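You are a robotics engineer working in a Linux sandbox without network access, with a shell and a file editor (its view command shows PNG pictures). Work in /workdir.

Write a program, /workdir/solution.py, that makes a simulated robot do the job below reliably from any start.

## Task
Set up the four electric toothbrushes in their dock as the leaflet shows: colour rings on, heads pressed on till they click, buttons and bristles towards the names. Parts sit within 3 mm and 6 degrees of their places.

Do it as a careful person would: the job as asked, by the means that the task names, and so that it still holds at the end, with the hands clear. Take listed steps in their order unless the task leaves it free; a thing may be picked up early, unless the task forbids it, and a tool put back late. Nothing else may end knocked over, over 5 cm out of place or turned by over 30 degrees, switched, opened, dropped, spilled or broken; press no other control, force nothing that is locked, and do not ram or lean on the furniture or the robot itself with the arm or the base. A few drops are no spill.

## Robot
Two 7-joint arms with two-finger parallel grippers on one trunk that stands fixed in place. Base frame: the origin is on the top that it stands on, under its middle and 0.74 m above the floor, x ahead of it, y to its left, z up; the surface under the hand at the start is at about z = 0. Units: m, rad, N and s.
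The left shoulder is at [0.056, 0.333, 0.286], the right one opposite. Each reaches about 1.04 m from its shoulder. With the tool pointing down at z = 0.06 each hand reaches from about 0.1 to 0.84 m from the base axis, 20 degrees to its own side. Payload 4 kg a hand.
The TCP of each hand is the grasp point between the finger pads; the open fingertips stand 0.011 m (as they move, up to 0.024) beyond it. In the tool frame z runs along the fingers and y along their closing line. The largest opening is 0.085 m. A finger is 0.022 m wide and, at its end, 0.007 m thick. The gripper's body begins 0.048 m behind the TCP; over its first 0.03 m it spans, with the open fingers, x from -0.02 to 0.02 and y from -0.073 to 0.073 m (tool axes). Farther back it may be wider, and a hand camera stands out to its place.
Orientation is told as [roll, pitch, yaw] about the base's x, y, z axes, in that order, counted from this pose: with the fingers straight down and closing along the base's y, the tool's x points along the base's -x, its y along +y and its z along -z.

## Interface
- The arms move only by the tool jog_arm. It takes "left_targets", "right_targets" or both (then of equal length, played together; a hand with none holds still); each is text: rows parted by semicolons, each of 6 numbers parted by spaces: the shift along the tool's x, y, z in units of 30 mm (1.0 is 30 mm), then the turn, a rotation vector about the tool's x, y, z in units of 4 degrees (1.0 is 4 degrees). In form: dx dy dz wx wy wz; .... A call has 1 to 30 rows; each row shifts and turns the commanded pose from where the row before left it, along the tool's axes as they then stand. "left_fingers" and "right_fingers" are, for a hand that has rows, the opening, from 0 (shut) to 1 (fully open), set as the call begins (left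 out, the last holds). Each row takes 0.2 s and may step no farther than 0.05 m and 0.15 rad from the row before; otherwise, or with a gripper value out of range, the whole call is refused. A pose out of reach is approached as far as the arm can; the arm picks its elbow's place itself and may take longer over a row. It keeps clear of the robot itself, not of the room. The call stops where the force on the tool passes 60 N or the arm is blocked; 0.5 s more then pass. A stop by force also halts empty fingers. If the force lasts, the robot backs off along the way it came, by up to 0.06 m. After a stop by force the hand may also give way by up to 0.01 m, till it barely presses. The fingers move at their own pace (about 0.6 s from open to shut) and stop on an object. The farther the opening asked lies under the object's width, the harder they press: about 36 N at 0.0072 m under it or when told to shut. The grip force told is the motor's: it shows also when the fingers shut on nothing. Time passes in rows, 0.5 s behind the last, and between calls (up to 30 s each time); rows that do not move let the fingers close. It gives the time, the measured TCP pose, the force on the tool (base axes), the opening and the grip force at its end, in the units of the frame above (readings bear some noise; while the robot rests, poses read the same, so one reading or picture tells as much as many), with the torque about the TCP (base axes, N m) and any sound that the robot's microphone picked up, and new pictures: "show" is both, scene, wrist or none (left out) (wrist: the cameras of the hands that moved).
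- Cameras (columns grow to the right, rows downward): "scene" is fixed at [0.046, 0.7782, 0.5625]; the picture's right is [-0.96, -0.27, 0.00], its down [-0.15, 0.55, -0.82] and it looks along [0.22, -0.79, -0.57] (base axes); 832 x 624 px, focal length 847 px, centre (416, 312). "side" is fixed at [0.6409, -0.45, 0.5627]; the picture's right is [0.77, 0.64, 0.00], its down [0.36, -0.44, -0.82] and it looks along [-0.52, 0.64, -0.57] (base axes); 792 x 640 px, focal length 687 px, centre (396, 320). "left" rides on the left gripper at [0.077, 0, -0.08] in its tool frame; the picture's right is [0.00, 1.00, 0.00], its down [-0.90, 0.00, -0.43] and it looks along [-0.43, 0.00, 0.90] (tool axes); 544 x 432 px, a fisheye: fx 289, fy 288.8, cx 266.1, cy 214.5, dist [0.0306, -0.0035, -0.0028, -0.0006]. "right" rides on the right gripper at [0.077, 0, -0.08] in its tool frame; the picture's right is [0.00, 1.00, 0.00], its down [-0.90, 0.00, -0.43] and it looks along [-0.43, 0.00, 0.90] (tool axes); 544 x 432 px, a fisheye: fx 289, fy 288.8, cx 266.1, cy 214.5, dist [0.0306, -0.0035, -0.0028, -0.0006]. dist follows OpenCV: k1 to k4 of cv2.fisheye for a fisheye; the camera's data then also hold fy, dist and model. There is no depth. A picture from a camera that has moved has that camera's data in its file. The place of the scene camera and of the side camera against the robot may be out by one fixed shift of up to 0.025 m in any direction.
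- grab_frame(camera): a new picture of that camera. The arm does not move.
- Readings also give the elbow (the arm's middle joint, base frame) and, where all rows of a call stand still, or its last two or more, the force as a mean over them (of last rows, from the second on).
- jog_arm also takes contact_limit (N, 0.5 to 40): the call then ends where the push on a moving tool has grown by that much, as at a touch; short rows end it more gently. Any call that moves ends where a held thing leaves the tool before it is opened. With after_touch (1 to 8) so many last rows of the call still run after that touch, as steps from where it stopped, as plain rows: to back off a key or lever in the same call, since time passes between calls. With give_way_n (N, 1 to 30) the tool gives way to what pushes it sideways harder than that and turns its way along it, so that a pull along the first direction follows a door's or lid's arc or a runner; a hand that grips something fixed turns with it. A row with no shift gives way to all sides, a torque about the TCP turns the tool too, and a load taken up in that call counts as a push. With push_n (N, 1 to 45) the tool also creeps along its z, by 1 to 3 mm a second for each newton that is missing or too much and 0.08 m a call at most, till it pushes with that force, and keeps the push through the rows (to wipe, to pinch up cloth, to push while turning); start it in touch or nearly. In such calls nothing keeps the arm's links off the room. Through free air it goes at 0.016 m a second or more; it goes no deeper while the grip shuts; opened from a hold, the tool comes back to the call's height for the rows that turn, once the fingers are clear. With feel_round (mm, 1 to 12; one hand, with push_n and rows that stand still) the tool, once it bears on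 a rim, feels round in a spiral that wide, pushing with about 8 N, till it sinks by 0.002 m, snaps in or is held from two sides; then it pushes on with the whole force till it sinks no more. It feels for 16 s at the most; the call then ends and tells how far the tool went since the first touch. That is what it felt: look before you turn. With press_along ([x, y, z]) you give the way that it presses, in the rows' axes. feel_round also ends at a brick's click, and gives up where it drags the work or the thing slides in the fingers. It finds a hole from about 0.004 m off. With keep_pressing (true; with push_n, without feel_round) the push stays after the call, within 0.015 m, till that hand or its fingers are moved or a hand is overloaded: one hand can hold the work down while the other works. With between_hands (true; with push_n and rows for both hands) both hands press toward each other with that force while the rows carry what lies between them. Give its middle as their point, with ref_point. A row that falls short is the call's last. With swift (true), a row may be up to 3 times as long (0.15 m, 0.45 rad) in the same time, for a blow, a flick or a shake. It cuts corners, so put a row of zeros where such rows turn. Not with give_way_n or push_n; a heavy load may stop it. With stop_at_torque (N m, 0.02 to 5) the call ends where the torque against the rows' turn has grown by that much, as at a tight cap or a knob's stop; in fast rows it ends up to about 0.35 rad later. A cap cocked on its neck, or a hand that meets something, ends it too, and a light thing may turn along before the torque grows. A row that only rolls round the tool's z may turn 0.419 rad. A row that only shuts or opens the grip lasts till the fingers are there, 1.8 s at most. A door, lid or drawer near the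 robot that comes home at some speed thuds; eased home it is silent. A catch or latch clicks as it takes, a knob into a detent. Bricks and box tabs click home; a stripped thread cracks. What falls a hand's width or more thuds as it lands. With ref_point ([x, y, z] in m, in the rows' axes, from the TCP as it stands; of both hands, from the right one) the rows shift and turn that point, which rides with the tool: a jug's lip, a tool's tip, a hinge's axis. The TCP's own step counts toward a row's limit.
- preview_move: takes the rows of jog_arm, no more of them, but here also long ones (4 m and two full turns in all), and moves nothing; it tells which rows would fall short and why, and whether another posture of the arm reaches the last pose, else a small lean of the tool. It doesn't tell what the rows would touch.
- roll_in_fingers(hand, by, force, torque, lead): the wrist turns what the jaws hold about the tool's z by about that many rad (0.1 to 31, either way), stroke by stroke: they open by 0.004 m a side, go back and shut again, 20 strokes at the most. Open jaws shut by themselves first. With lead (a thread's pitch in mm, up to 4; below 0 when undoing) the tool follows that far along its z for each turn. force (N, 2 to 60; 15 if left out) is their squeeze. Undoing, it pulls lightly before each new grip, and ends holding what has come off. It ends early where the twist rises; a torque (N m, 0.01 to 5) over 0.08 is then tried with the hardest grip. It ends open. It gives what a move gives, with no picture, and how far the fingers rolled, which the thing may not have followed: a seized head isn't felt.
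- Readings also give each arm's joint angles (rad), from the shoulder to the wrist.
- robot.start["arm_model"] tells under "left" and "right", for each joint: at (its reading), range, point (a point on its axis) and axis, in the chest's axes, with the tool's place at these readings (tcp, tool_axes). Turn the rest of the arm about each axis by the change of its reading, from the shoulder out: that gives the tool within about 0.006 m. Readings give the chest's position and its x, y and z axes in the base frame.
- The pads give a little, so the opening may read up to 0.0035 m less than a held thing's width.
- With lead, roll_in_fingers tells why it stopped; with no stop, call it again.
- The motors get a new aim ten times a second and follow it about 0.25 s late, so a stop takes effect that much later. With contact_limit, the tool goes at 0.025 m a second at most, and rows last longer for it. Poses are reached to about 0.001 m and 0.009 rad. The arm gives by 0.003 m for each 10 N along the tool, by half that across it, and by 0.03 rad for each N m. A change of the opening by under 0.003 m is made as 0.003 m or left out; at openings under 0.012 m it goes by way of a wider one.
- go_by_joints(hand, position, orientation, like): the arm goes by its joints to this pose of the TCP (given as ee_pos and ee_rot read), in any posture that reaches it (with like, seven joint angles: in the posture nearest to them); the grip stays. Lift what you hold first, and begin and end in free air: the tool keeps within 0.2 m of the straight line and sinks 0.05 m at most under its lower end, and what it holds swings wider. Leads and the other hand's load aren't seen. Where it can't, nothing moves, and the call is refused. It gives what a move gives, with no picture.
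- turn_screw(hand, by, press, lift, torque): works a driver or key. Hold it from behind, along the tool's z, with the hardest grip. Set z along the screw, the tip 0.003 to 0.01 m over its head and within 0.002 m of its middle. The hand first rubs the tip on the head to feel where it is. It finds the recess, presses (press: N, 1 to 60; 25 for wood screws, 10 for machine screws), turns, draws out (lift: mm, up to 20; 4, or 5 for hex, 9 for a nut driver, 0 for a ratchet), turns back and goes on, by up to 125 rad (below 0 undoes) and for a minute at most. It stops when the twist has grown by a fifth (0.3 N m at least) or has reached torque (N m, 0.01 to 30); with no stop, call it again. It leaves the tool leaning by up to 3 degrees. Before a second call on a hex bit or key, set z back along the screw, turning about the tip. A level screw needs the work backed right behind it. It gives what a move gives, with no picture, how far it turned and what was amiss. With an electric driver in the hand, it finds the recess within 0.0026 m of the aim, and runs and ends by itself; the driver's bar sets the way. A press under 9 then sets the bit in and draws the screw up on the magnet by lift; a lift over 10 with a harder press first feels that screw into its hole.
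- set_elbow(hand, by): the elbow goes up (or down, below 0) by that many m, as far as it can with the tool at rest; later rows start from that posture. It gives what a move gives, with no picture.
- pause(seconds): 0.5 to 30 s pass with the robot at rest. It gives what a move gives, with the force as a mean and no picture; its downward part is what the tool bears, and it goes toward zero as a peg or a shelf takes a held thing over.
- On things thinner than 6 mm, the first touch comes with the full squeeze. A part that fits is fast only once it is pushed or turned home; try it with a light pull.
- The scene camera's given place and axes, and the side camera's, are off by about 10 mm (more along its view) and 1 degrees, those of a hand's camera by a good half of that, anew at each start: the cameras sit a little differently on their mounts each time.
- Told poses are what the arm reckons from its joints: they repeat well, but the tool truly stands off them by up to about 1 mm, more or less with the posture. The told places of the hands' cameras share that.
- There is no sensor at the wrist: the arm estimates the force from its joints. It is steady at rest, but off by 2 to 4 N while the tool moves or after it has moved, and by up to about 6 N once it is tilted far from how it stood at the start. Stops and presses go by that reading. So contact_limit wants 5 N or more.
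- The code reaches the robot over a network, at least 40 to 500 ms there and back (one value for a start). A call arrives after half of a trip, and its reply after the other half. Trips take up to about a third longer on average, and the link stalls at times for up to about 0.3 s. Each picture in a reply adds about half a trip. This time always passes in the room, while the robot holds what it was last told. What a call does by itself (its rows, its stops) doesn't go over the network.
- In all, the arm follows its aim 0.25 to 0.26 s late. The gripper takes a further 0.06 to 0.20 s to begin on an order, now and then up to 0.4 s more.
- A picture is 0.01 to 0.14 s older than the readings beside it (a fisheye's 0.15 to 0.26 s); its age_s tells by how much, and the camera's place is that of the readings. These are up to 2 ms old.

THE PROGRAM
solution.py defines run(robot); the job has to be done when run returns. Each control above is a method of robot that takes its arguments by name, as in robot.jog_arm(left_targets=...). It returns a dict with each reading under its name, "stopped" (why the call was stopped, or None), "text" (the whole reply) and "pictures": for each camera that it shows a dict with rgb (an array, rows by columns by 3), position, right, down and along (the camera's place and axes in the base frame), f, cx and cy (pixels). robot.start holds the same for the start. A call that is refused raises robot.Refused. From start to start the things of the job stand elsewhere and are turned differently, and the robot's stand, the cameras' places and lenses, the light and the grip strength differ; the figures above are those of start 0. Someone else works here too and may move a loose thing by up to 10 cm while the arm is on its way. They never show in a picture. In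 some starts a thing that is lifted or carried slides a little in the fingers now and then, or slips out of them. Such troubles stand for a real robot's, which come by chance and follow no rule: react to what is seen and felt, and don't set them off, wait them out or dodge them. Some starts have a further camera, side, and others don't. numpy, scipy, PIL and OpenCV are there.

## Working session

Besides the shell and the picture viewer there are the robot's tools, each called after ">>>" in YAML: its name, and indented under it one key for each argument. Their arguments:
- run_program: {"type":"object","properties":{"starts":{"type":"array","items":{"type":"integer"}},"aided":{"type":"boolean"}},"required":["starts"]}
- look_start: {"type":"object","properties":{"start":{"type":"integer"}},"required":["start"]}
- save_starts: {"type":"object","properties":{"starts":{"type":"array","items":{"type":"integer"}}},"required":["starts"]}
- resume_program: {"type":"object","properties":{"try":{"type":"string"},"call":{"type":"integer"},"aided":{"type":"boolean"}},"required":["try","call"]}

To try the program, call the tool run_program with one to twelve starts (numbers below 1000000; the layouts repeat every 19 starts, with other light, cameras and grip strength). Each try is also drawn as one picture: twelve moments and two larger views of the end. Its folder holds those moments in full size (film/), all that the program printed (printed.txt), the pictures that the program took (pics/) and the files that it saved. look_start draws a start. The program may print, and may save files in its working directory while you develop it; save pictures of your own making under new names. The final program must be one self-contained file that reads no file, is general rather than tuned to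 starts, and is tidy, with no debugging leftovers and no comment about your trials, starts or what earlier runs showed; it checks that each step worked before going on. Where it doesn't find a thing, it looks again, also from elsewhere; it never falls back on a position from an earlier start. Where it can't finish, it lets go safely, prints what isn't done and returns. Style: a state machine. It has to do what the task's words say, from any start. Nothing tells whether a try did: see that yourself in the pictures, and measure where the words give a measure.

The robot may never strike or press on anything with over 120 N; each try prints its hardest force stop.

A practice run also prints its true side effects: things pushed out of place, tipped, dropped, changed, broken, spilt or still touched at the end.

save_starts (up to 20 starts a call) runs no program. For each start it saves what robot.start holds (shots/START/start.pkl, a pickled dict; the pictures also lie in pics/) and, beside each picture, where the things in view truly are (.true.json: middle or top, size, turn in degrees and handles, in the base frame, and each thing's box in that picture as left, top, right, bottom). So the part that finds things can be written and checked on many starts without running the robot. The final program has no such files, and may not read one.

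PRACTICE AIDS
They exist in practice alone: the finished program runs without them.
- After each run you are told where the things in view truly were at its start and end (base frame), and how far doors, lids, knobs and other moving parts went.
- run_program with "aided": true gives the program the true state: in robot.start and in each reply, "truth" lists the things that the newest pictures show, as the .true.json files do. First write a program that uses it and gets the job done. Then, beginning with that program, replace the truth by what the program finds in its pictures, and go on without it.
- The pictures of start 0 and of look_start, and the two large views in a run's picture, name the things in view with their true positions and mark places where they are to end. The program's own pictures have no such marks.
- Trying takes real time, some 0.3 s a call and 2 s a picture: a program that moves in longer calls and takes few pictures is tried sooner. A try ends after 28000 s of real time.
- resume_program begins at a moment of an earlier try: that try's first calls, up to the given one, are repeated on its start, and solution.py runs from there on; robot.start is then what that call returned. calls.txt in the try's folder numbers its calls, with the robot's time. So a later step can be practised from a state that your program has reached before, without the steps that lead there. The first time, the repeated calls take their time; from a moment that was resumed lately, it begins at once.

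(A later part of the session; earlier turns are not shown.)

```bash
cd /workdir; cat src/a_head.py src/b_kin.py src/c_hand.py
```

```text
"""Sets up four electric toothbrushes in their dock: handles, then colour rings, then heads.

Lengths are in metres, angles in radians, poses are (position, axes) in the base frame.
A part's z runs up its axis from its foot; its front (button, bristles, names) faces its -y.
"""
import copy
import math
from enum import Enum

import cv2
import numpy as np
from scipy import ndimage
from scipy.spatial.transform import Rotation

# ---------------------------------------------------------------- the product, as on the leaflet

BRUSHES = (("black", "red"), ("white", "purple"), ("pink", "yellow"), ("green", "blue"))

DOCK_HALF = (0.1275, 0.045)
DOCK_TOP, RIM_TOP = 0.020, 0.034
SOCKETS = np.array([[(k - 1.5) * 0.06, 0.008, DOCK_TOP] for k in range(4)])
DOTS = SOCKETS + [-0.014, -0.036, 0.0]
HOLDER_HALF = (0.085, 0.025)
HOLDER_TOP = 0.012
PEGS = np.array([[(k - 1.5) * 0.04, 0.0, HOLDER_TOP] for k in range(4)])
LEAFLET_HALF, LEAFLET_DEPTH, LEAFLET_TOP = 0.21, 0.155, 0.265

SHOULDER, NECK_TOP, SHAFT_TOP = 0.140, 0.148, 0.170
PANEL_FOOT, PANEL_TOP, PANEL_ANGLE = 0.029, 0.101, 0.663
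BUTTON, BUTTON_RADIUS = np.array([0.0, -0.0145, 0.088]), 0.0049
RING_HEIGHT, RING_OUTER, RING_INNER = 0.008, 0.0084, 0.0063
HEAD_LENGTH, DISC_AT, DISC_RADIUS = 0.077, 0.070, 0.007
HANDLE_PROFILE = ((0.0, 0.0135), (0.110, 0.0135), (0.126, 0.0125), (SHOULDER, 0.009))
TUFT_PROFILE = ((-0.003, DISC_RADIUS), (0.0036, DISC_RADIUS), (0.0044, 0.006), (0.011, 0.006))
HEAD_PROFILE = ((0.0, 0.007), (0.020, 0.0065), (0.050, 0.0036), (0.063, 0.0036))

# ---------------------------------------------------------------- geometry

UP = np.array([0.0, 0.0, 1.0])
FRONT = np.array([0.0, -1.0, 0.0])
WORKPLACE = np.array([0.3, 0.0, 0.0])
TOOL_DOWN = np.diag([-1.0, 1.0, -1.0])
RANDOM = np.random.default_rng(0)


def turn(vector):
    """Rotation matrices for rotation vectors."""
    vector = np.asarray(vector, float)
    return Rotation.from_rotvec(vector.reshape(-1, 3)).as_matrix().reshape(vector.shape[:-1] + (3, 3))


def turn_of(matrix):
    """Rotation vectors for rotation matrices."""
    return Rotation.from_matrix(matrix.reshape(-1, 3, 3)).as_rotvec().reshape(matrix.shape[:-1])


def about_y(angle):
    return turn(np.multiply.outer(angle, [0.0, 1.0, 0.0]))


def about_z(angle):
    return turn(np.multiply.outer(angle, UP))


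def tool_axes(yaw, pitch):
    """The tool pointing down, its fingers swung ahead by pitch, then turned by yaw."""
    return about_z(yaw) @ about_y(-np.asarray(pitch)) @ TOOL_DOWN


def apply(matrix, vector):
    return (matrix @ np.asarray(vector)[..., None])[..., 0]


def inverse(matrix):
    return np.swapaxes(matrix, -1, -2)


def compose(pose, local):
    """A pose that is given in another pose's frame."""
    return pose[0] + apply(pose[1], local[0]), pose[1] @ local[1]


def undo(pose):
    return -apply(inverse(pose[1]), pose[0]), inverse(pose[1])


def raised(pose, height):
    return pose[0] + height * UP, pose[1]


def length(vector):
    return np.linalg.norm(vector, axis=-1)


def unit(vector):
    return vector / (length(vector)[..., None] + 1e-12)


def wrap(angle):
    return (angle + math.pi) % (2 * math.pi) - math.pi


def yaw_of(axes):
    return math.atan2(axes[1, 0] - axes[0, 1], axes[0, 0] + axes[1, 1])


def frame_along(way):
    """Axes whose z points that way, and whose x is level."""
    level = unit(np.cross(UP, way) + [1e-7, 0, 0])
    return np.stack([level, np.cross(way, level), way], -1)


def grid(*ranges):
    """Every combination of the values, one per row."""
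    return np.stack(np.meshgrid(*ranges, indexing="ij"), -1).reshape(-1, len(ranges))


def every(firsts, seconds):
    """Every pair of one of the firsts and one of the seconds, as two arrays."""
    first, second = grid(np.arange(len(firsts)), np.arange(len(seconds))).T
    return np.asarray(firsts)[first], np.asarray(seconds)[second]


def circle(count):
    angle = np.arange(count) * 2 * math.pi / count
    return np.stack([np.cos(angle), np.sin(angle), np.zeros(count)], -1)


class Trouble(Exception):
    """A step that did not work out."""


class Refusal(Trouble):
    """A move that the robot would not make."""


# ---------------------------------------------------------------- kinematics and clearance

FINGERTIP, OPEN_TIP = 0.024, np.array([0.0, 0.0, 0.011])
OPEN = 0.085
JOINT_MARGIN = 0.28
CRUISE, LEAST_RISE = 0.21, 0.095
WAYS_UP = UP + 0.35 * np.concatenate([[0 * UP], circle(6)])
CAMERA_PLACE = np.array([0.077, 0.0, -0.08])
CAMERA_AXES = about_y(-0.4442) @ about_z(math.pi / 2)
HAND_BULK = np.array([[0, 0, 0, 0.03], [0, 0, -0.06, 0.07], [0.05, 0, -0.12, 0.055], [0, 0, -0.14, 0.05],
                      [0, 0, -0.22, 0.05]])


def hand_spheres(opening, leeway=0.0):
    """The gripper as spheres (x, y, z, radius) in the tool's frame, with safety margins less the leeway."""
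    half = opening / 2
    finger = [(x, half + 0.004, 0.020, 0.0055) for x in (-0.007, 0.007)]
    finger += [(x, half + 0.0075, z, 0.010) for x in (-0.004, 0.004) for z in (0.010, 0.0, -0.010)]
    finger += [(x, half + y, -0.023, 0.013) for x in (-0.006, 0.006) for y in (0.010, 0.027)]
    finger += [(0.0, half + 0.029 + (0.033 - half) * s, -0.030 - 0.038 * s, 0.014) for s in (0.2, 0.6, 1.0)]
    finger += [(x, half / 2 + 0.010, -0.040, 0.014) for x in (-0.010, 0.010)]
    finger += [(0.0, 0.042, -0.080, 0.020), (0.0, 0.018, -0.067, 0.026), (0.066, 0.022, -0.148, 0.034)]
    body = [(0.0, 0.0, -z, 0.050) for z in (0.115, 0.15, 0.19, 0.23, 0.27)]
    body += [(-0.040, 0.0, -0.098, 0.034), (0.083, 0.0, -0.093, 0.029)]
    return np.array(finger + [(x, -y, z, r) for x, y, z, r in finger] + body) - (0, 0, 0, leeway)


def hand_boxes(opening):
    """What the hand's camera sees of the gripper, as boxes (middle, half size) in the tool's frame."""
    half = opening / 2
    tip = FINGERTIP - 0.057 + math.sqrt(0.057 ** 2 - (half - 0.005) ** 2)
    finger = [((0, half + 0.004, tip - 0.019), (0.0118, 0.0045, 0.0198)),
              ((0, half + 0.012, tip - 0.032), (0.0118, 0.005, 0.016)),
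              ((0, half + 0.021, tip - 0.064), (0.019, 0.017, 0.027)),
              ((0, 0.035, -0.097), (0.021, 0.036, 0.04))]
    return [(np.array(middle) * (1, side, 1), size) for middle, size in finger for side in (1, -1)]


def from_segment(points, start, end):
    along = end - start
    share = np.clip(((points - start) * along).sum(-1) / (along * along).sum(-1), 0, 1)
    return length(points - start - share[..., None] * along)


class Space:
    """Solid things: what an arm has to keep clear of, and what a camera cannot see through."""

    def __init__(self, *others):
        self.capsules = [capsule for other in others for capsule in other.capsules]
        self.boxes = [box for other in others for box in other.boxes]
        self.fields = [field for other in others for field in other.fields]

    def add_capsule(self, start, end, radius):
        self.capsules.append([*start, *end, radius])

    def add_box(self, middle, axes, half):
        self.boxes.append((np.asarray(middle), axes, np.asarray(half)))

    def distance(self, points):
        flat = points.reshape(-1, 3)
        parts = [self._distance(flat[i:i + 8000]) for i in range(0, len(flat), 8000)]
        return np.concatenate(parts + [[]]).reshape(points.shape[:-1])

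    def _distance(self, points):
        table = np.array(self.capsules)
        start, along, radius = table[:, :3], table[:, 3:6] - table[:, :3], table[:, 6]
        way = unit(along)
        ahead = points @ way.T - (start * way).sum(1)
        share = np.clip(ahead, 0, length(along))
        square = (points ** 2).sum(1)[:, None] - 2 * points @ start.T + (start ** 2).sum(1)
        nearest = (np.sqrt(np.abs(square - share * (2 * ahead - share))) - radius).min(1)
        for middle, axes, half in self.boxes:
            beyond = np.abs((points - middle) @ axes) - half
            nearest = np.minimum(nearest, length(np.maximum(beyond, 0)) + np.minimum(beyond.max(1), 0))
        for field in self.fields:
            nearest = np.minimum(nearest, field(points))
        return nearest

    def depth(self, eye, rays):
        """How far the eye sees along each ray."""
        depth = np.full(len(rays), np.inf)
        for *ends, radius in self.capsules:
            start, end = np.reshape(ends, (2, 3))
            way = unit(end - start)
            slant = rays @ way
            share = ((eye - start) @ way - slant * (rays @ (eye - start))) / (1.000001 - slant ** 2)
            nearest = start + np.clip(share, 0, length(end - start))[:, None] * way - eye
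            ahead = (nearest * rays).sum(1)
            inside = radius ** 2 + ahead ** 2 - (nearest ** 2).sum(1)
            depth = np.where((inside > 0) & (ahead > 0), np.minimum(depth, ahead - np.sqrt(np.abs(inside))), depth)
        for middle, axes, half in self.boxes:
            shares = (np.array([-half, half])[:, None] - (eye - middle) @ axes) / (rays @ axes + 1e-12)
            enters, leaves = shares.min(0).max(1), shares.max(0).min(1)
            depth = np.where((enters < leaves) & (leaves > 0), np.minimum(depth, enters), depth)
        return depth

    def hides(self, eye, points):
        return self.depth(eye, unit(points - eye)) < length(points - eye)

    def hand_room(self, position, axes, spheres):
        """Least clearance of the hand at each pose; the fingertips may come down to the table."""
        centres = position[..., None, :] + spheres[:, :3] @ inverse(axes)
        over_table = np.where(spheres[:, 2] > -0.015, 1.0, centres[..., 2])
        return (np.minimum(self.distance(centres), over_table) - spheres[:, 3]).min(-1)


class Chain:
    """The seven joints of one arm; every method takes many postures at once."""

    def __init__(self, start, side):
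        model = start["arm_model"][side]
        origin, chest = np.array(start["chest position"]), np.array(start["chest axes"]).T
        self.rest = np.array(model["at"])
        self.low, self.high = np.array(model["range"]).T
        self.points = np.array(model["point"]) @ chest.T + origin
        self.axes = unit(np.array(model["axis"]) @ chest.T)
        self.tcp = chest @ model["tcp"] + origin
        self.tool = turn(turn_of(chest @ np.array(model["tool_axes"]).T))
        self.cross = np.array([np.cross(np.eye(3), axis) for axis in self.axes])
        tip, self.straight_tool, points, axes = self.forward(np.zeros(7))
        self.signs = np.sign(axes[np.arange(7), [2, 1, 2, 1, 2, 1, 2]])
        self.foot = np.append(points[0, :2], 0.0)
        self.shoulder = self.foot + UP * points[1, 2]
        self.upper, self.fore, self.hand = np.diff([*points[[1, 3, 5], 2], tip[2]])

    def forward(self, joints):
        """The tool's position and axes, and the joints' points and axes."""
        change = np.asarray(joints) - self.rest
        rotation = np.broadcast_to(np.eye(3), change.shape[:-1] + (3, 3))
        shift = np.zeros(change.shape[:-1] + (3,))
        points, axes = [], []
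        for i, cross in enumerate(self.cross):
            points.append(rotation @ self.points[i] + shift)
            axes.append(rotation @ self.axes[i])
            angle = change[..., i, None, None]
            rotation = rotation @ (np.eye(3) + np.sin(angle) * cross + (1 - np.cos(angle)) * (cross @ cross))
            shift = points[-1] - rotation @ self.points[i]
        return rotation @ self.tcp + shift, rotation @ self.tool, np.stack(points, -2), np.stack(axes, -2)

    def follow(self, joints, position, axes, rounds=2):
        """The postures reached on going to nearby poses with the least joint motion, and the miss."""
        for _ in range(rounds):
            tip, tool, points, pins = self.forward(joints)
            twist = np.cross(inverse(tool), inverse(axes)).sum(-2) / 2
            miss = np.concatenate([position - tip, twist], -1)
            columns = np.concatenate([np.cross(pins, tip[..., None, :] - points), pins], -1)
            pull = np.linalg.solve(inverse(columns) @ columns + 1e-5 * np.eye(6), miss[..., None])
            joints = joints + np.clip((columns @ pull)[..., 0], -0.5, 0.5)
        return joints, length(miss)

    def slack(self, joints):
        """Distance from the ends of the joints' ranges, past the margin."""
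        return np.minimum(joints - self.low, self.high - joints).min(-1) - JOINT_MARGIN

    def postures(self, position, axes):
        """Elbow-up postures for poses, and for each the number of its pose."""
        swivels = np.radians([-75, -50, -25, 0, 25, 50, 75])
        index, swivel, flip_shoulder, flip_wrist = grid(np.arange(len(position)), swivels, [1, -1], [1, -1]).T
        index = index.astype(int)
        reach = position[index] - self.hand * axes[index, :, 2] - self.shoulder
        span, way = length(reach), unit(reach)
        cosine = np.clip((span ** 2 + self.upper ** 2 - self.fore ** 2) / (2 * span * self.upper), -1, 1)
        aside = unit(np.cross(UP, way))
        bulge = np.cos(swivel)[:, None] * np.cross(way, aside) + np.sin(swivel)[:, None] * aside
        upper = cosine[:, None] * way + np.sqrt(1 - cosine ** 2)[:, None] * bulge
        hinge = np.cross(bulge, way)
        bend = np.arccos(np.clip((unit(reach - self.upper * upper) * upper).sum(-1), -1, 1))
        frame = np.stack([np.cross(hinge, upper), hinge, upper], -1)
        wrist = inverse(frame @ about_y(bend)) @ axes[index] @ self.straight_tool.T
        joints = np.column_stack([self._angles(frame, flip_shoulder), bend, self._angles(wrist, flip_wrist)])
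        joints *= self.signs
        keep = self.slack(joints) > -0.03
        joints, miss = self.follow(joints[keep], position[index[keep]], axes[index[keep]], 3)
        good = (miss < 1e-3) & (self.slack(joints) > 0)
        return joints[good], index[keep][good]

    @staticmethod
    def _angles(matrix, flip):
        """The turns about z, y and z that make up the matrices."""
        return np.column_stack([np.arctan2(flip * matrix[:, 1, 2], flip * matrix[:, 0, 2]),
                                flip * np.arccos(np.clip(matrix[:, 2, 2], -1, 1)),
                                np.arctan2(flip * matrix[:, 2, 1], -flip * matrix[:, 2, 0])])

    def links(self, joints):
        """The arm in one posture as capsules (start, end, radius)."""
        tip, tool, points, pins = self.forward(joints)
        return [(self.foot, self.shoulder, 0.048),
                (self.shoulder - 0.012 * pins[1], self.shoulder + 0.012 * pins[1], 0.048),
                (points[1], points[3], 0.047), (points[3], points[5], 0.055),
                (points[5], tip - 0.1 * tool[:, 2], 0.05),
                (tip - 0.14 * tool[:, 2] + 0.02 * tool[:, 0], tip - 0.05 * tool[:, 2], 0.085)]

    def arm_room(self, joints, space, spheres=HAND_BULK):
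        """Least clearance of the links from the space, and of the hand from its own arm."""
        tip, tool, points, _ = self.forward(joints)
        shoulder, elbow, wrist = (points[..., i, None, :] for i in (1, 3, 5))
        centres = np.concatenate([shoulder + (elbow - shoulder) * np.linspace(0.3, 1, 5)[:, None],
                                  elbow + (wrist - elbow) * np.linspace(0.25, 1, 4)[:, None]], -2)
        radii = np.array([0.075, 0.075, 0.075, 0.075, 0.09, 0.07, 0.065, 0.065, 0.08])
        outside = (np.minimum(space.distance(centres), centres[..., 2] - 0.02) - radii).min(-1)
        hand = tip[..., None, :] + spheres[:, :3] @ inverse(tool)
        own = np.minimum(from_segment(hand, self.foot, self.shoulder), from_segment(hand, shoulder, elbow))
        return np.minimum(outside, (own - spheres[:, 3] - 0.065).min(-1))

    def room(self, joints, space, spheres):
        """Least clearance of the arm and of the spheres that its hand carries."""
        tip, tool, _, _ = self.forward(joints)
        arm = self.arm_room(joints, space, np.concatenate([HAND_BULK, spheres]))
        return np.minimum(arm, space.hand_room(tip, tool, spheres))

    def stations(self, position, axes, lift, space, spheres):
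        """For each pose, the cost of working there and the best posture at the top of the way down to it.

        That top is shifted from the pose by lift. Poses that cannot be served cost infinitely much.
        """
        costs, tops = np.full(len(position), np.inf), np.zeros((len(position), 7))
        room = space.hand_room(position, axes, spheres)
        open_ = np.flatnonzero(room > 0)
        column = position[open_] + np.linspace(0, lift, int(lift[2] / 0.012) + 1)[:, None]
        room[open_] = space.hand_room(column, axes[open_], spheres).min(0)
        open_ = np.flatnonzero(room > 0)
        if not len(open_):
            return costs, tops
        joints, index = self.postures(position[open_], axes[open_])
        index = open_[index]
        slack, arm = np.full(len(index), np.inf), np.full(len(index), np.inf)
        for shift in np.linspace(0, lift, math.ceil(lift[2] / 0.06) + 1):
            joints, miss = self.follow(joints, position[index] + shift, axes[index])
            slack = np.minimum(slack, self.slack(joints))
            arm = np.minimum(arm, self.arm_room(joints, space))
            keep = (slack > 0) & (arm > 0) & (miss < 0.02)
            joints, index, slack, arm = joints[keep], index[keep], slack[keep], arm[keep]
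        elbow = self.forward(joints)[2][:, 3, 2]
        cost = (2.5 * np.exp(-room[index] / 0.006) + 1.5 * np.exp(-arm / 0.025) + np.exp(-slack / 0.15)
                + 2.0 * np.maximum(0.6 - elbow, 0) + 0.25 * (np.abs(joints[:, 2]) + np.abs(joints[:, 4])))
        for i in np.argsort(-cost):
            costs[index[i]], tops[index[i]] = cost[i], joints[i]
        return costs, tops

    def route(self, start, goal, space, spheres):
        """Postures from start to goal that are joined by clear straight lines in joint space."""
        need = min(0.008, self.room(np.array([start, goal]), space, spheres).min() - 0.003)

        def clear(a, b):
            line = np.linspace(a, b, int(np.abs(b - a).max() / 0.05) + 2)
            return all(self.room(part, space, spheres).min() > need for part in (line[::5], line))

        if clear(start, goal):
            return [start, goal]
        vias = start + RANDOM.uniform(-0.2, 1.2, (3000, 1)).clip(0, 1) * (goal - start)
        vias += RANDOM.normal(size=vias.shape) * RANDOM.uniform(0.05, 0.8, (len(vias), 1))
        vias = np.concatenate([vias] + [self._raised(end) for end in (start, goal)])
        vias = vias[self.slack(vias) > -0.15]
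        vias = vias[self.room(vias, space, spheres) > 0.015]
        trees = [[start]], [[goal]]
        for via in vias[np.argsort(length(vias - start) + length(vias - goal))][:900]:
            ways = []
            for tree in trees:
                stems = tree[:1] + sorted(tree[1:], key=lambda stem: length(stem[-1] - via))[:2]
                ways.append(next((stem + [via] for stem in stems if clear(stem[-1], via)), None))
                tree += ways[-1:] * bool(ways[-1])
            if all(ways):
                return ways[0] + ways[1][-2::-1]
        raise Trouble("no clear way for the arm")

    def _raised(self, joints):
        """Postures with the tool straight above where it is in the given one."""
        tip, tool, _, _ = self.forward(joints)
        found = [joints]
        for height in (0.04, 0.08, 0.12, 0.16):
            found.append(self.follow(found[-1], tip + height * UP, tool)[0])
        return np.array(found[1:])

# ---------------------------------------------------------------- motion

class Hand:
    """One arm with its gripper and camera."""

    def __init__(self, robot, side):
        self.robot, self.side = robot, side
        self.chain = Chain(robot.start, side)
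        self.inward = -1 if side == "left" else 1
        self.rest = np.array([0.3 * self.inward, -0.4, 0, 0.4, 0, 1.6, 0]) * self.chain.signs
        self.resting = False
        self.mount = np.zeros(3), np.eye(3)
        self.table_tint = np.array([0.31, -0.29, 4.6])
        self.offsets = []
        self.note(robot.start)
        self.aim = self.pose

    def note(self, reply):
        """Takes in the readings of a reply; poses are told in the frame that the camera's place is told in."""
        read = {key[len(self.side) + 1:]: value for key, value in reply.items() if key.startswith(self.side + "_")}
        self.joints = np.array(read["joint angles"])
        self.opening = read["width"]
        self.force = np.array(read.get("mean force", read["force"]))
        self.clicked = any(line.startswith("heard") and ("snap" in line or "click" in line)
                           for line in reply.get("text", "").splitlines())
        position = np.array(read["ee_pos"])
        axes = Rotation.from_euler("xyz", read["ee_rot"]).as_matrix() @ TOOL_DOWN
        picture = reply.get("pictures", {}).get(self.side)
        if picture is not None:
            self.view = View(picture, self)
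            seen_position, seen_axes = self.view.tool
            self.offsets.append([*(seen_position - position), *turn_of(seen_axes @ axes.T)])
        offset = np.median(self.offsets[-9:], 0) if self.offsets else np.zeros(6)
        self.pose = position + offset[:3], turn(offset[3:]) @ axes

    def _rows(self, pose, step):
        start, start_axes = self.aim
        shift, spin = pose[0] - start, turn_of(start_axes.T @ pose[1])
        count = max(1, math.ceil(length(shift) / step), math.ceil(length(spin) / min(0.14, 6 * step)))
        return [[*shift @ start_axes @ turn(spin * i / count) / count / 0.03, *np.degrees(spin / count) / 4]
                for i in range(count)]

    def _targets(self, rows):
        return {self.side + "_targets": "; ".join(" ".join(f"{value:.5f}" for value in row) for row in rows)}

    def _call(self, control, **arguments):
        """Tells whether the call ended at a touch that it was to stop at; any other stop is trouble."""
        try:
            reply = control(**arguments)
        except self.robot.Refused as refusal:
            raise Refusal(f"a move was refused: {refusal}") from None
        self.note(reply)
        stopped = reply["stopped"]
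        if stopped:
            self.aim = self.pose
            if not ("contact_limit" in arguments and "asked" in stopped):
                raise Trouble(stopped)
        return bool(stopped)

    def can_reach(self, pose):
        return "fall short" not in self.robot.preview_move(**self._targets(self._rows(pose, 0.045)))["text"]

    def glide(self, pose, step=0.035, touch=None, look=False):
        """Goes straight to a pose. With touch, ends at that force and tells whether it did."""
        rows = self._rows(pose, step) + [[0] * 6] * (3 if look else 0)
        for i in range(0, len(rows), 30):
            options = {"contact_limit": touch} if touch else {}
            if look and i + 30 >= len(rows):
                options["show"] = "wrist"
            if self._call(self.robot.jog_arm, **self._targets(rows[i:i + 30]), **options):
                return True
        astray = length(self.pose[0] - pose[0]) > 0.002 or length(turn_of(self.pose[1].T @ pose[1])) > 0.02
        self.aim = self.pose if astray else pose
        return False

    def wait(self):
        self._call(self.robot.jog_arm, **self._targets([[0] * 6] * 3))

    def look(self):
        self._call(self.robot.jog_arm, **self._targets([[0] * 6] * 2), show="wrist")

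    def fingers(self, opening):
        self._call(self.robot.jog_arm, **self._targets([[0] * 6]), **{self.side + "_fingers": opening / OPEN})

    def open_wide(self):
        if self.opening < OPEN - 0.001:
            self.fingers(OPEN)

    def push_home(self, floor, force):
        """Pushes straight down in small steps, up to that force or down to that height; tells whether it clicked."""
        start, unloaded = self.pose[0], self.force[2]
        clicked = self.clicked
        while not clicked and self.force[2] - unloaded < force and self.pose[0][2] > floor:
            drift = (self.pose[0] - start) * (1, 1, 0)
            goal = self.aim[0] - 0.6 * drift - 0.002 * UP, self.aim[1]
            self._call(self.robot.jog_arm, **self._targets(self._rows(goal, 0.001) + [[0] * 6] * 2))
            self.aim, clicked = goal, self.clicked
        eased = raised(self.aim, 0.0003 * max(self.force[2] - unloaded, 0))
        self._call(self.robot.jog_arm, **self._targets(self._rows(eased, 0.004)))
        self.aim = eased
        return clicked

    def travel(self, goal, space, spheres):
        """Goes to a posture by a clear way that keeps as high over the table as its ends allow."""
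        tips, tools, _, _ = self.chain.forward(np.array([self.joints, goal]))
        lowest = (tips[:, 2:] + tools[:, 2] @ spheres[:, :3].T - spheres[:, 3]).min()
        space = Space(space)
        space.add_box(np.zeros(3), np.eye(3), (2, 2, min(lowest - 0.015, CRUISE - 0.025)))
        stops = self.chain.route(self.joints, goal, space, spheres)
        self.resting = False
        for start, end in zip(stops, stops[1:]):
            self._swing(start, end)
        if length(self.pose[0] - tips[1]) > 0.02:
            raise Trouble("the arm did not get where it was sent")
        self.resting = goal is self.rest

    def _swing(self, start, end):
        """Goes along a line in joint space, in legs along which the tool goes nearly straight.

        A long leg that the robot refuses is halved; a short one is done as a glide.
        """
        tips, tools, _, _ = self.chain.forward(np.linspace(start, end, 13))
        sags = min(tips[0, 2], tips[-1, 2]) - tips[:, 2].min() > 0.02
        if length(tips - np.linspace(tips[0], tips[-1], 13)).max() < 0.1 and not sags:
            angles = Rotation.from_matrix(tools[-1] @ TOOL_DOWN).as_euler("xyz")
            try:
                self._call(self.robot.go_by_joints, hand=self.side, position=tips[-1].tolist(),
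                           orientation=angles.tolist(), like=end.tolist())
                self.aim = self.pose
                return
            except Refusal:
                if np.abs(end - start).max() < 0.7:
                    self.glide((tips[-1], tools[-1]))
                    return
        self._swing(start, (start + end) / 2)
        self._swing((start + end) / 2, end)
```

```bash
cd /workdir; cat src/d_view.py src/e_fit.py src/f_find.py
```

```text
# ---------------------------------------------------------------- pictures

# Each colour as its hue, the leeway in hue (both in degrees), and its ranges of saturation and lightness.
COLOURS = {
    "table": (-38, 15, 0.19, 0.65, -1.4, 1.0),
    "wood": (-72, 24, 0.11, 0.45, 0.25, 9),
    "white": (0, 999, -1, 0.19, 0.10, 9),
    "black": (0, 999, -1, 0.24, -9, -0.1),
    "pink": (20, 18, 0.16, 9, -0.6, 9),
    "green": (-138, 28, 0.22, 9, -1.0, 9),
    "red": (-10, 14, 0.48, 9, -1.4, 0.7),
    "purple": (50, 20, 0.24, 9, -1.0, 0.9),
    "yellow": (-77, 17, 0.36, 9, -0.9, 1.0),
    "blue": (120, 26, 0.16, 9, -1.0, 0.75),
    "bristle": (158, 22, 0.17, 9, -0.9, 9),
}
# Weights under which the change in tint from a handle's body to its grey panel sums to more than 1.
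PANEL_STEPS = {"black": (0, 0, 2.4), "white": (0, 0, -5.9), "pink": (-7.8, -2.9, 0), "green": (5.3, 4.8, 0)}
TABLE_TINT = np.array([0.27, -0.21, 0.0])


def ramp(value, width):
    return np.clip(0.5 + value / width, 0, 1)


def likeness(tints, colour):
    """How well each tint matches the colour, from 0 to 1."""
    hue, leeway, palest, fullest, darkest, lightest = COLOURS[colour]
    red, blue, light = np.moveaxis(tints, -1, 0)
    saturation = np.hypot(red, blue)
    off = np.abs(np.degrees(wrap(np.arctan2(blue, red) - math.radians(hue))))
    return (ramp(leeway - off, 8) * ramp(saturation - palest, 0.08) * ramp(fullest - saturation, 0.08)
            * ramp(light - darkest, 0.3) * ramp(lightest - light, 0.3))


class View:
    """One picture of a hand's camera, with the place that it was taken from."""

    def __init__(self, picture, hand):
        self.hand = hand
        self.rgb = np.asarray(picture["rgb"])
        self.opening = hand.opening
        self.focal = np.array([picture["f"], picture.get("fy", picture["f"])])
        self.centre = np.array([picture["cx"], picture["cy"]])
        self.bend = np.append(np.asarray(picture["dist"], float)[::-1], 1.0)
        axes = turn(turn_of(np.array([picture["right"], picture["down"], picture["along"]]).T @ CAMERA_AXES.T))
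        self.tool = picture["position"] - axes @ CAMERA_PLACE, axes
        self.size = np.array(self.rgb.shape[1::-1])
        self.light = cv2.GaussianBlur((self.rgb / np.float32(255)) ** 2.2, (0, 0), 0.7)
        self.gripper = Space()
        for middle, half in hand_boxes(hand.opening):
            self.gripper.add_box(self.tool[0] + axes @ middle, axes, half)
        self.lattice = grid(np.arange(0.0, self.size[1], 4), np.arange(0.0, self.size[0], 4))[:, ::-1]
        self.screens = self.depth = self.tones = None

    @property
    def place(self):
        shift, spin = self.hand.mount
        return self.tool[0] + self.tool[1] @ (OPEN_TIP + shift + spin @ (CAMERA_PLACE - OPEN_TIP))

    @property
    def axes(self):
        return self.tool[1] @ self.hand.mount[1] @ CAMERA_AXES

    def project(self, points):
        local = (points - self.place) @ self.axes
        aside = length(local[..., :2]) + 1e-12
        angle = np.minimum(np.arctan2(aside, local[..., 2]), 1.6)
        bent = angle * np.polyval(self.bend, angle ** 2)
        return self.centre + self.focal * local[..., :2] * (bent / aside)[..., None]

    def rays(self, pixels):
        flat = (pixels - self.centre) / self.focal
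        angle = bent = length(flat) + 1e-12
        for _ in range(5):
            angle = bent / np.polyval(self.bend, angle ** 2)
        local = np.concatenate([flat * (np.sin(angle) / bent)[..., None], np.cos(angle)[..., None]], -1)
        return local @ self.axes.T

    def shows(self, pixels, margin):
        within = (pixels > margin).all(-1) & (pixels < self.size - 1 - margin).all(-1)
        return within & (length((pixels - self.centre) / self.focal) < 1.08)

    def on_level(self, pixels, height):
        """Where the pixels' rays meet the level plane at that height."""
        rays = self.rays(pixels)
        return self.place + rays * ((height - self.place[2]) / np.minimum(rays[..., 2:], -0.02))

    @staticmethod
    def sample(image, pixels):
        """The image's values at the pixels, zero outside of it."""
        flat = pixels.reshape(-1, 2).astype(np.float32)
        padded = np.concatenate([flat, np.zeros((1024 - len(flat) % 1024, 2), np.float32)]).reshape(-1, 1024, 2)
        values = cv2.remap(image, padded, None, cv2.INTER_LINEAR).reshape((-1,) + image.shape[2:])
        return values[:len(flat)].reshape(pixels.shape[:-1] + image.shape[2:])

    def screen(self, space):
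        """Notes what stands in the camera's way, besides its own gripper."""
        depth = Space(space, self.gripper).depth(self.place, self.rays(self.lattice))
        depth = np.where(self.shows(self.lattice, -1), np.minimum(depth, 3.0), 0).astype(np.float32)
        self.depth = cv2.erode(depth.reshape(math.ceil(self.size[1] / 4), -1), np.ones((3, 3)))
        self.screens = space
        if self.tones is None:
            self.tones = self._tones()

    def past(self, space):
        """The same picture, with more things in the camera's way."""
        view = copy.copy(self)
        view.screen(Space(self.screens, space))
        return view

    def _tones(self):
        """Red and blue against green, and lightness, with the table as the reference for the light's cast and strength.

        Highlights are bleached, and have less of the cast.
        """
        logs = np.log(cv2.GaussianBlur(self.rgb.astype(np.float32), (0, 0), 0.7) + 8)
        tint = np.dstack([logs[..., 0] - logs[..., 1], logs[..., 2] - logs[..., 1], logs.mean(-1)])
        spots = self.on_level(self.lattice, 0.0)
        values = tint[::4, ::4].reshape(-1, 3)[self.sees(spots) & (length(spots - WORKPLACE) < 0.45)]
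        brown = values[(values[:, 0] > 0.17) & (values[:, 1] < -0.1) & (np.abs(values[:, :2].sum(1)) < 0.22)]
        if len(brown) > 300:
            self.hand.table_tint = np.median(brown, 0)
        unbleached = np.where([True, True, False], np.clip(2 * (5.55 - tint[..., 2:]), 0, 1), 1)
        return (tint - unbleached * (self.hand.table_tint - TABLE_TINT)).astype(np.float32)

    def sees(self, points):
        return self.sample(self.depth, self.project(points) / 4) > length(points - self.place)

    def tints(self, points):
        return self.sample(self.tones, self.project(points))



# ---------------------------------------------------------------- fitting shapes to edges
#
# An outline is a table with one row per edge point, in the thing's own frame: the point, the direction
# across the edge as seen from the eye, and the shade (1: darker outside, -1: brighter outside, 0: either).

def crease(eye, points, along, outward, shade):
    """The outline of an edge that is fixed on the thing."""
    across = unit(np.cross(along, points - eye))
    across *= np.sign((across * outward).sum(-1))[:, None]
    return np.column_stack([points, across, np.full(len(points), shade)])


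def rim(eye, middle, radius, shade=0, count=32, facing=UP):
    """The edge round a cylinder's end, as far as the cylinder itself does not hide it."""
    spokes = circle(count) @ frame_along(facing).T
    points = middle + radius * spokes
    seen = (((eye - points) * spokes).sum(-1) > 0) | ((eye - middle) @ facing > 0)
    return crease(eye, points, np.cross(facing, spokes), spokes, shade)[seen]


def line(eye, start, end, outward, shade=0, count=20):
    return crease(eye, np.linspace(start, end, count), np.subtract(end, start), outward, shade)


def flanks(eye, profile, heights, shade=0):
    """The silhouette of a turned body whose profile is given as rows of height and radius."""
    levels, radii = np.transpose(profile)
    radius = np.interp(heights, levels, radii)
    slope = (np.interp(heights + 0.001, levels, radii) - np.interp(heights - 0.001, levels, radii)) / 0.002
    cosine = (radius + slope * (eye[2] - heights)) / max(length(eye[:2]), 1e-6)
    seen = np.abs(cosine) < 0.97
    angle = math.atan2(eye[1], eye[0]) + np.outer([1, -1], np.arccos(cosine[seen])).ravel()
    radius, slope, heights = (np.tile(values[seen], 2) for values in (radius, slope, heights))
    across = unit(np.column_stack([np.cos(angle), np.sin(angle), -slope]))
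    shades = np.full(len(angle), shade)
    return np.column_stack([radius * np.cos(angle), radius * np.sin(angle), heights, across, shades])


class Edges:
    """The edges that one picture shows near a thing's outline."""

    def __init__(self, view, outline, pose, reach, cover):
        position, axes = pose
        table = outline((view.place - position) @ axes)
        points, across = position + table[:, :3] @ axes.T, table[:, 3:6] @ axes.T
        pixels = view.project(points)
        seen = view.shows(pixels, 4)
        if outline is not finger_outline:
            seen &= ~view.gripper.hides(view.place, points + 0.001 * across)
        if cover:
            seen &= ~cover.hides(view.place, points)
        points, across, pixels, shade = points[seen], across[seen], pixels[seen], table[seen, 6]
        normal = (view.project(points + 1e-4 * across) - pixels) / 1e-4
        self.view, self.points, self.pixels, self.normal = view, points, pixels, unit(normal)
        self.gain = across * length(normal)[:, None]
        self.offset, self.strength = self._search(shade, reach)
        self.found = self.strength > 0.45

    def _search(self, shade, reach):
        steps = np.arange(-reach - 1, reach + 1.01, 0.25)
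        colours = self.view.sample(self.view.light, self.pixels[:, None] + self.normal[:, None] * steps[:, None])
        fall = colours[:, :-4] - colours[:, 4:]
        strength = np.where(shade[:, None] == 0, length(fall), shade[:, None] * fall.sum(-1) / math.sqrt(3))
        left, middle, right, steps = strength[:, :-2], strength[:, 1:-1], strength[:, 2:], steps[3:-3]
        brightness = colours[:, 3:-3].mean(-1) + 0.004
        peaks = np.where((middle >= left) & (middle > right), middle, 0) * 7 / brightness ** 0.75
        best = (np.sqrt(np.abs(peaks)) * np.sign(peaks) * np.exp(-0.5 * (steps / reach) ** 2)).argmax(1)
        left, middle, right, peak = (values[np.arange(len(best)), best] for values in (left, middle, right, peaks))
        return steps[best] + 0.125 * (left - right) / np.minimum(left - 2 * middle + right, -1e-6), peak

    def weights(self):
        """How much each point's edge counts; points that crowd on one pixel count as one."""
        crowd = (length(self.pixels[:, None] - self.pixels) < 1).sum(1)
        return np.sqrt(np.maximum(self.strength, 0)) / crowd

    def pose_columns(self, pivot, frame):
        """How the outline moves in the picture as the thing shifts and turns along the frame's axes."""
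        return np.column_stack([self.gain @ frame, np.cross(self.points - pivot, self.gain) @ frame])


def solve(columns, offsets, spread, gone, scale):
    """The robust least squares step, under a prior of that spread from which the estimate has gone so far."""
    step = np.zeros(len(spread))
    for width in (4 * scale, 2 * scale, scale, scale, scale):
        weight = 1 / (1 + ((offsets - columns @ step) / width) ** 2) ** 2
        information = columns.T @ (columns * weight[:, None]) + np.diag(spread ** -2.0)
        step = np.linalg.solve(information, columns.T @ (weight * offsets) - gone / spread ** 2)
    return step, information


class Fit:
    """A thing's pose, refined on the edges in some pictures.

    spread tells how far the first guess may be off: shifts and turns along the frame's axes, about the pivot.
    """

    def __init__(self, outline, pose, views, spread, reach=4.0, cover=None, frame=np.eye(3), pivot=None):
        position, axes = pose
        pivot = position if pivot is None else pivot
        gone = np.zeros(6)
        self.pose = pose
        for reach in np.geomspace(reach, 1.5, 5):
            edges = [Edges(view, outline, self.pose, reach, cover) for view in views]
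            found = np.concatenate([e.found for e in edges])
            columns = np.concatenate([e.pose_columns(pivot + frame @ gone[:3], frame) for e in edges])
            offsets = np.concatenate([e.offset for e in edges])
            step, information = solve(columns[found], offsets[found], np.array(spread), gone, 0.4 * reach)
            gone += step
            spin = turn(frame @ gone[3:])
            self.pose = pivot + frame @ gone[:3] + spin @ (position - pivot), spin @ axes
        self.agrees = found & (np.abs(offsets - columns @ step) < 0.8)
        self.count = int(self.agrees.sum())
        self.strength = np.concatenate([e.weights() for e in edges])[self.agrees].sum()
        self.shown = len(found)
        self.support = self.count / max(self.shown, 1)
        self.doubt = np.sqrt(np.diag(np.linalg.inv(information)))
        self.edges, self.change = edges, gone


def sight_fingers(views):
    """Finds how a camera is shifted on its hand, from where its pictures show the open fingertips."""
    view = copy.copy(views[0])
    view.light = np.median([each.light for each in views], 0)
    tips, axes = compose(view.tool, (OPEN_TIP, np.eye(3)))
    guesses = grid(*[np.linspace(-0.018, 0.018, 7)] * 3)
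    fits = [Fit(finger_outline, (view.tool[0] + axes @ guess, axes), [view], (0.008,) * 3 + (0.012,) * 3, 9, None,
                axes, tips + axes @ guess) for guess in guesses]
    best = np.argmax([fit.strength for fit in fits])
    view.hand.mount = view.hand.mount[0] - guesses[best] - fits[best].change[:3], view.hand.mount[1]


def calibrate(views, outline, pose, reach):
    """Finds how the cameras are turned about the fingertips, and the pose of a thing that they show on the table."""
    hands = list({view.hand.side: view.hand for view in views}.values())
    spread = np.array([0.02, 0.02, 0.0005, 0.001, 0.001, 0.1] + [0.012] * 3 * len(hands))
    for reach in np.geomspace(reach, 1.5, 7):
        columns, offsets = [], []
        for view in views:
            edges = Edges(view, outline, pose, reach, None)
            mount = -edges.pose_columns(*compose(view.tool, (OPEN_TIP, np.eye(3))))[:, 3:]
            block = [edges.pose_columns(pose[0], np.eye(3))] + [mount * (hand is view.hand) for hand in hands]
            columns.append(np.hstack(block)[edges.found])
            offsets.append(edges.offset[edges.found])
        gone = np.concatenate([[0, 0, pose[0][2], *turn_of(pose[1] @ about_z(-yaw_of(pose[1])))[:2], 0]]
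                              + [turn_of(hand.mount[1]) for hand in hands])
        step, _ = solve(np.concatenate(columns) / 3, np.concatenate(offsets) / 3, spread, gone, 0.4 * reach / 3)
        pose = pose[0] + step[:3], turn(step[3:6]) @ pose[1]
        for hand, change in zip(hands, step[6:].reshape(-1, 3)):
            hand.mount = hand.mount[0], turn(change) @ hand.mount[1]
    return pose


def finger_outline(eye):
    """The end and the far side of each open finger's pad."""
    corners = [np.array([-0.0114, side * 0.043, 0.0105]) for side in (1, -1)]
    ends = [line(eye, corner + (0.004, 0, 0), corner + (0.017, 0, 0), UP, -1, 10) for corner in corners]
    sides = [line(eye, corner - 0.005 * UP, corner - 0.02 * UP, (-1, 0, 0), -1, 10) for corner in corners]
    return np.concatenate(ends + sides)


def dock_outline(eye):
    parts = [rim(eye, dot, 0.0047, count=12) for dot in DOTS]
    for top in SOCKETS + UP * (RIM_TOP - DOCK_TOP):
        parts += [rim(eye, top, 0.0186, 1), rim(eye, top, 0.0142, -1)]
    return np.concatenate(parts)


def slab_outline(eye, half, corner, height, shade=1):
    """The silhouette of a flat block with rounded corners."""
    spokes = np.concatenate([circle(24), np.repeat(circle(4), 14, 0)]).round(9)
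    slide = np.where(spokes == 0, np.append(np.zeros(24), np.tile(np.linspace(-1, 1, 14), 4))[:, None], np.sign(spokes))
    points = slide * [half[0] - corner, half[1] - corner, 0] + corner * spokes
    points[:, 2] = np.where(((eye - points) * spokes).sum(-1) > 0, 0.3 * height, 0.9 * height)
    return crease(eye, points, np.cross(UP, spokes), spokes, shade)


def dock_body_outline(eye):
    return slab_outline(eye, DOCK_HALF, 0.027, DOCK_TOP)


def handle_outline(eye):
    return np.concatenate([flanks(eye, HANDLE_PROFILE, np.arange(0.006, 0.137, 0.004)),
                           flanks(eye, ((0, 0.002), (1, 0.002)), np.linspace(0.155, 0.167, 6)),
                           rim(eye, UP * 0.001, 0.0133, facing=-UP),
                           rim(eye, UP * SHOULDER, 0.009, count=24),
                           rim(eye, UP * NECK_TOP, 0.0046, count=12)])


def panel_outline(eye):
    """The edges of the grey panel and the button on a handle's front."""
    spokes = apply(about_z(np.linspace(-PANEL_ANGLE, PANEL_ANGLE, 8)), FRONT)
    around = np.cross(UP, spokes)
    heights = np.linspace(PANEL_FOOT + 0.004, PANEL_TOP - 0.004, 14)
    edges = [crease(eye, 0.0136 * spokes[i] + np.outer(heights, UP), UP, around[i], 0) for i in (0, -1)]
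    edges += [crease(eye, 0.0136 * spokes[1:-1] + UP * z, around[1:-1], UP, 0) for z in (PANEL_FOOT, PANEL_TOP)]
    table = np.concatenate(edges + [rim(eye, BUTTON, BUTTON_RADIUS, count=10, facing=FRONT)])
    sight = eye - table[:, :3]
    ahead = (unit(table[:, :2]) * sight[:, :2]).sum(1)
    return table[(ahead > 0.2 * length(sight)) & (ahead > np.sqrt(0.7 * length(sight)) * length(sight[:, :2]))]


def ring_outline(eye):
    """A ring's silhouette and the edge of its hole; from near by, the edges that its bright top has as well."""
    spokes = circle(28)
    near = spokes @ eye > RING_OUTER

    def edge(radius, height, where, shade=0):
        return crease(eye, radius * spokes + height * UP, np.cross(UP, spokes), spokes, shade)[where]

    edges = [edge(RING_OUTER, RING_HEIGHT, ~near), edge(RING_INNER, RING_HEIGHT, near), edge(RING_OUTER, 0, near),
             edge(RING_INNER, RING_HEIGHT, ~near, -1),
             flanks(eye, ((0, RING_OUTER), (1, RING_OUTER)), np.linspace(0.002, 0.006, 3))]
    if length(eye) < 0.16:
        through = length(RING_INNER * spokes[:, :2] + eye[:2] * RING_HEIGHT / eye[2]) < RING_INNER - 0.001
        edges += [edge(RING_OUTER, RING_HEIGHT, spokes @ eye > 0.6 * length(eye[:2]), 1), edge(RING_INNER, 0, through)]
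    return np.concatenate(edges)


def head_outline(eye):
    """The stem, and the disc with its tuft of bristles, which may hide some of the stem."""
    disc, axes = UP * DISC_AT, frame_along(FRONT)
    stem = np.concatenate([flanks(eye, HEAD_PROFILE, np.arange(0.002, 0.056, 0.003)),
                           rim(eye, UP * 0.0005, 0.007, facing=-UP)])
    stem = stem[from_segment(disc + 0.004 * FRONT, stem[:, :3], eye) > DISC_RADIUS]
    sides = flanks((eye - disc) @ axes, TUFT_PROFILE, np.array([-0.0005, 0.001, 0.0025, 0.0055, 0.007, 0.0085, 0.01]))
    return np.concatenate([stem, np.column_stack([disc + sides[:, :3] @ axes.T, sides[:, 3:6] @ axes.T, sides[:, 6]]),
                           rim(eye, disc - 0.003 * FRONT, 0.0062, count=20, facing=-FRONT),
                           rim(eye, disc + 0.0035 * FRONT, DISC_RADIUS, count=20, facing=FRONT),
                           rim(eye, disc + 0.011 * FRONT, 0.006, count=20, facing=FRONT)])


def holder_outline(eye):
    return slab_outline(eye, HOLDER_HALF, 0.018, HOLDER_TOP)


def leaflet_outline(eye):
    """The leaflet's frame lies in the middle of its lower edge."""
    slope = np.array([0, LEAFLET_DEPTH, LEAFLET_TOP])
    corner = np.array([LEAFLET_HALF, 0, 0.002])
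    sides = [line(eye, corner * (side, 1, 1), corner * (side, 1, 1) + 0.5 * slope, (side, 0, 0), 1) for side in (1, -1)]
    return np.concatenate(sides + [line(eye, corner * (-1, 1, 1), corner, FRONT, 1, count=40)])


# ---------------------------------------------------------------- finding things

CELL = 0.005
CELLS = grid(np.arange(-60, 200) * CELL, np.arange(-200, 200) * CELL, [0.0]).reshape(260, 400, 3)
FLAT = (0.01, 0.01, 0.0003, 0.002, 0.002, 0.1)


def cell_of(points):
    """The row and column of the cell under each point."""
    index = np.rint((points[..., :2] - CELLS[0, 0, :2]) / CELL).astype(int)
    return tuple(np.moveaxis(np.clip(index, 0, np.array(CELLS.shape[:2]) - 1), -1, 0))


def top_view(views, colour, height):
    """For each cell, the share of the pictures that show that colour there, and how many show it at all."""
    points = CELLS + height * UP
    total, count = np.zeros((2,) + CELLS.shape[:2], np.float32)
    for view in views:
        seen = view.sees(points)
        total[seen] += likeness(view.tints(points[seen]), colour)
        count += seen
    return (total + 0.02) / (count + 0.1), count


def match(zones, span, count):
    """The poses on the table at which each zone (image, x from, x to, y from, y to) lies best on its image."""
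    half = int(max(max(map(abs, bounds)) for _, *bounds in zones) * 1.2 / CELL) + 2
    offsets = grid(*[np.arange(-half, half + 1) * CELL] * 2, [0.0]).reshape(2 * half + 1, -1, 3)
    best, yaws = np.zeros((2,) + CELLS.shape[:2])
    for yaw in np.arange(0, span, math.radians(5)):
        x, y, _ = np.moveaxis(offsets @ about_z(yaw), -1, 0)
        score = 1.0
        for image, left, right, near, far in zones:
            kernel = ((x >= left) & (x <= right) & (y >= near) & (y <= far)).astype(np.float32)
            score = score * cv2.filter2D(image, -1, kernel / kernel.sum(), borderType=cv2.BORDER_CONSTANT)
        yaws[score > best] = yaw
        best = np.maximum(best, score)
    poses, least = [], max(0.01, 0.2 * best.max())
    while len(poses) < count and best.max() > least:
        cell = np.unravel_index(best.argmax(), best.shape)
        poses.append((CELLS[cell], about_z(yaws[cell])))
        best[length(CELLS - CELLS[cell]) < 0.06] = 0
    return poses


def best_fit(outline, poses, views, reach, cover, least):
    """The pose of a thing on the table that the edges bear out best, if they do so well enough."""
    fits = [Fit(outline, pose, views, FLAT, reach, cover) for pose in poses]
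    fits = [fit for fit in fits if fit.support > least and fit.count > 30]
    return max(fits, key=lambda fit: fit.support).pose if fits else None


def find_slabs(views, colour, half, height):
    """Where there may be a flat block of that colour with table round it; poses are known but for a half turn."""
    inside, table = top_view(views, colour, height)[0], top_view(views, "table", height)[0]
    around = (0.25 + 0.75 * table) * (1 - 0.6 * inside)
    x, y = half
    return match([(inside, 0.012 - x, 0, 0.007 - y, y - 0.007), (inside, 0, x - 0.012, 0.007 - y, y - 0.007),
                  (around, -x, x, y + 0.006, y + 0.02), (around, -x, x, -y - 0.02, -y - 0.006),
                  (around, x + 0.005, x + 0.02, -y, y), (around, -x - 0.02, -x - 0.005, -y, y)], math.pi, 4)


def find_dock(views, cover, calibrating=False):
    for pose in find_slabs(views, "white", DOCK_HALF, DOCK_TOP):
        if calibrating:
            pose = calibrate(views, dock_body_outline, pose, 14)
        else:
            pose = Fit(dock_body_outline, pose, views, FLAT, 10, cover).pose
        pose = best_fit(dock_outline, [pose, (pose[0], pose[1] @ about_z(math.pi))], views, 3, cover, 0.4)
        if pose:
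            return calibrate(views, dock_outline, pose, 3) if calibrating else pose
    return None


def find_holder(views, cover):
    return best_fit(holder_outline, find_slabs(views, "wood", HOLDER_HALF, HOLDER_TOP), views, 6, cover, 0.35)


def find_leaflet(views, cover):
    paper, table = top_view(views, "white", 0.0)[0], 0.1 + 0.9 * top_view(views, "table", 0.0)[0]
    x = LEAFLET_HALF
    zones = [(paper, 0.01 - x, -x / 2, 0.006, 0.06), (paper, x / 2, x - 0.01, 0.006, 0.06),
             (table, -x, 0, -0.02, -0.005), (table, 0, x, -0.02, -0.005),
             (table, x + 0.01, x + 0.04, -0.02, 0.02), (table, -x - 0.04, -x - 0.01, -0.02, 0.02)]
    return best_fit(leaflet_outline, match(zones, 2 * math.pi, 1), views, 12, cover, 0.3)


def find_wall(table, leaflet):
    """The table's straight edge behind the leaflet: the way towards it, and its distance from the origin."""
    ways = apply(about_z(np.radians(np.arange(-30.0, 31))), leaflet[1][:, 1])
    reach = CELLS[table][::3] @ ways.T
    far = np.percentile(reach, 99.8, axis=0)
    best = (reach > far - 0.04).sum(0).argmax()
    return ways[best], far[best]


def disc(radius):
    return cv2.getStructuringElement(cv2.MORPH_ELLIPSE, (2 * round(radius / CELL) + 1,) * 2)


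def largest_patch(mask):
    labels, _ = ndimage.label(cv2.morphologyEx(mask.astype(np.uint8), cv2.MORPH_OPEN, disc(0.01)))
    return labels == 1 + np.bincount(labels.ravel(), minlength=2)[1:].argmax()


def hull_of(mask):
    corners = cv2.convexHull(cv2.findNonZero(mask.astype(np.uint8)))
    return cv2.fillConvexPoly(np.zeros(mask.shape, np.uint8), corners, 1) > 0
```

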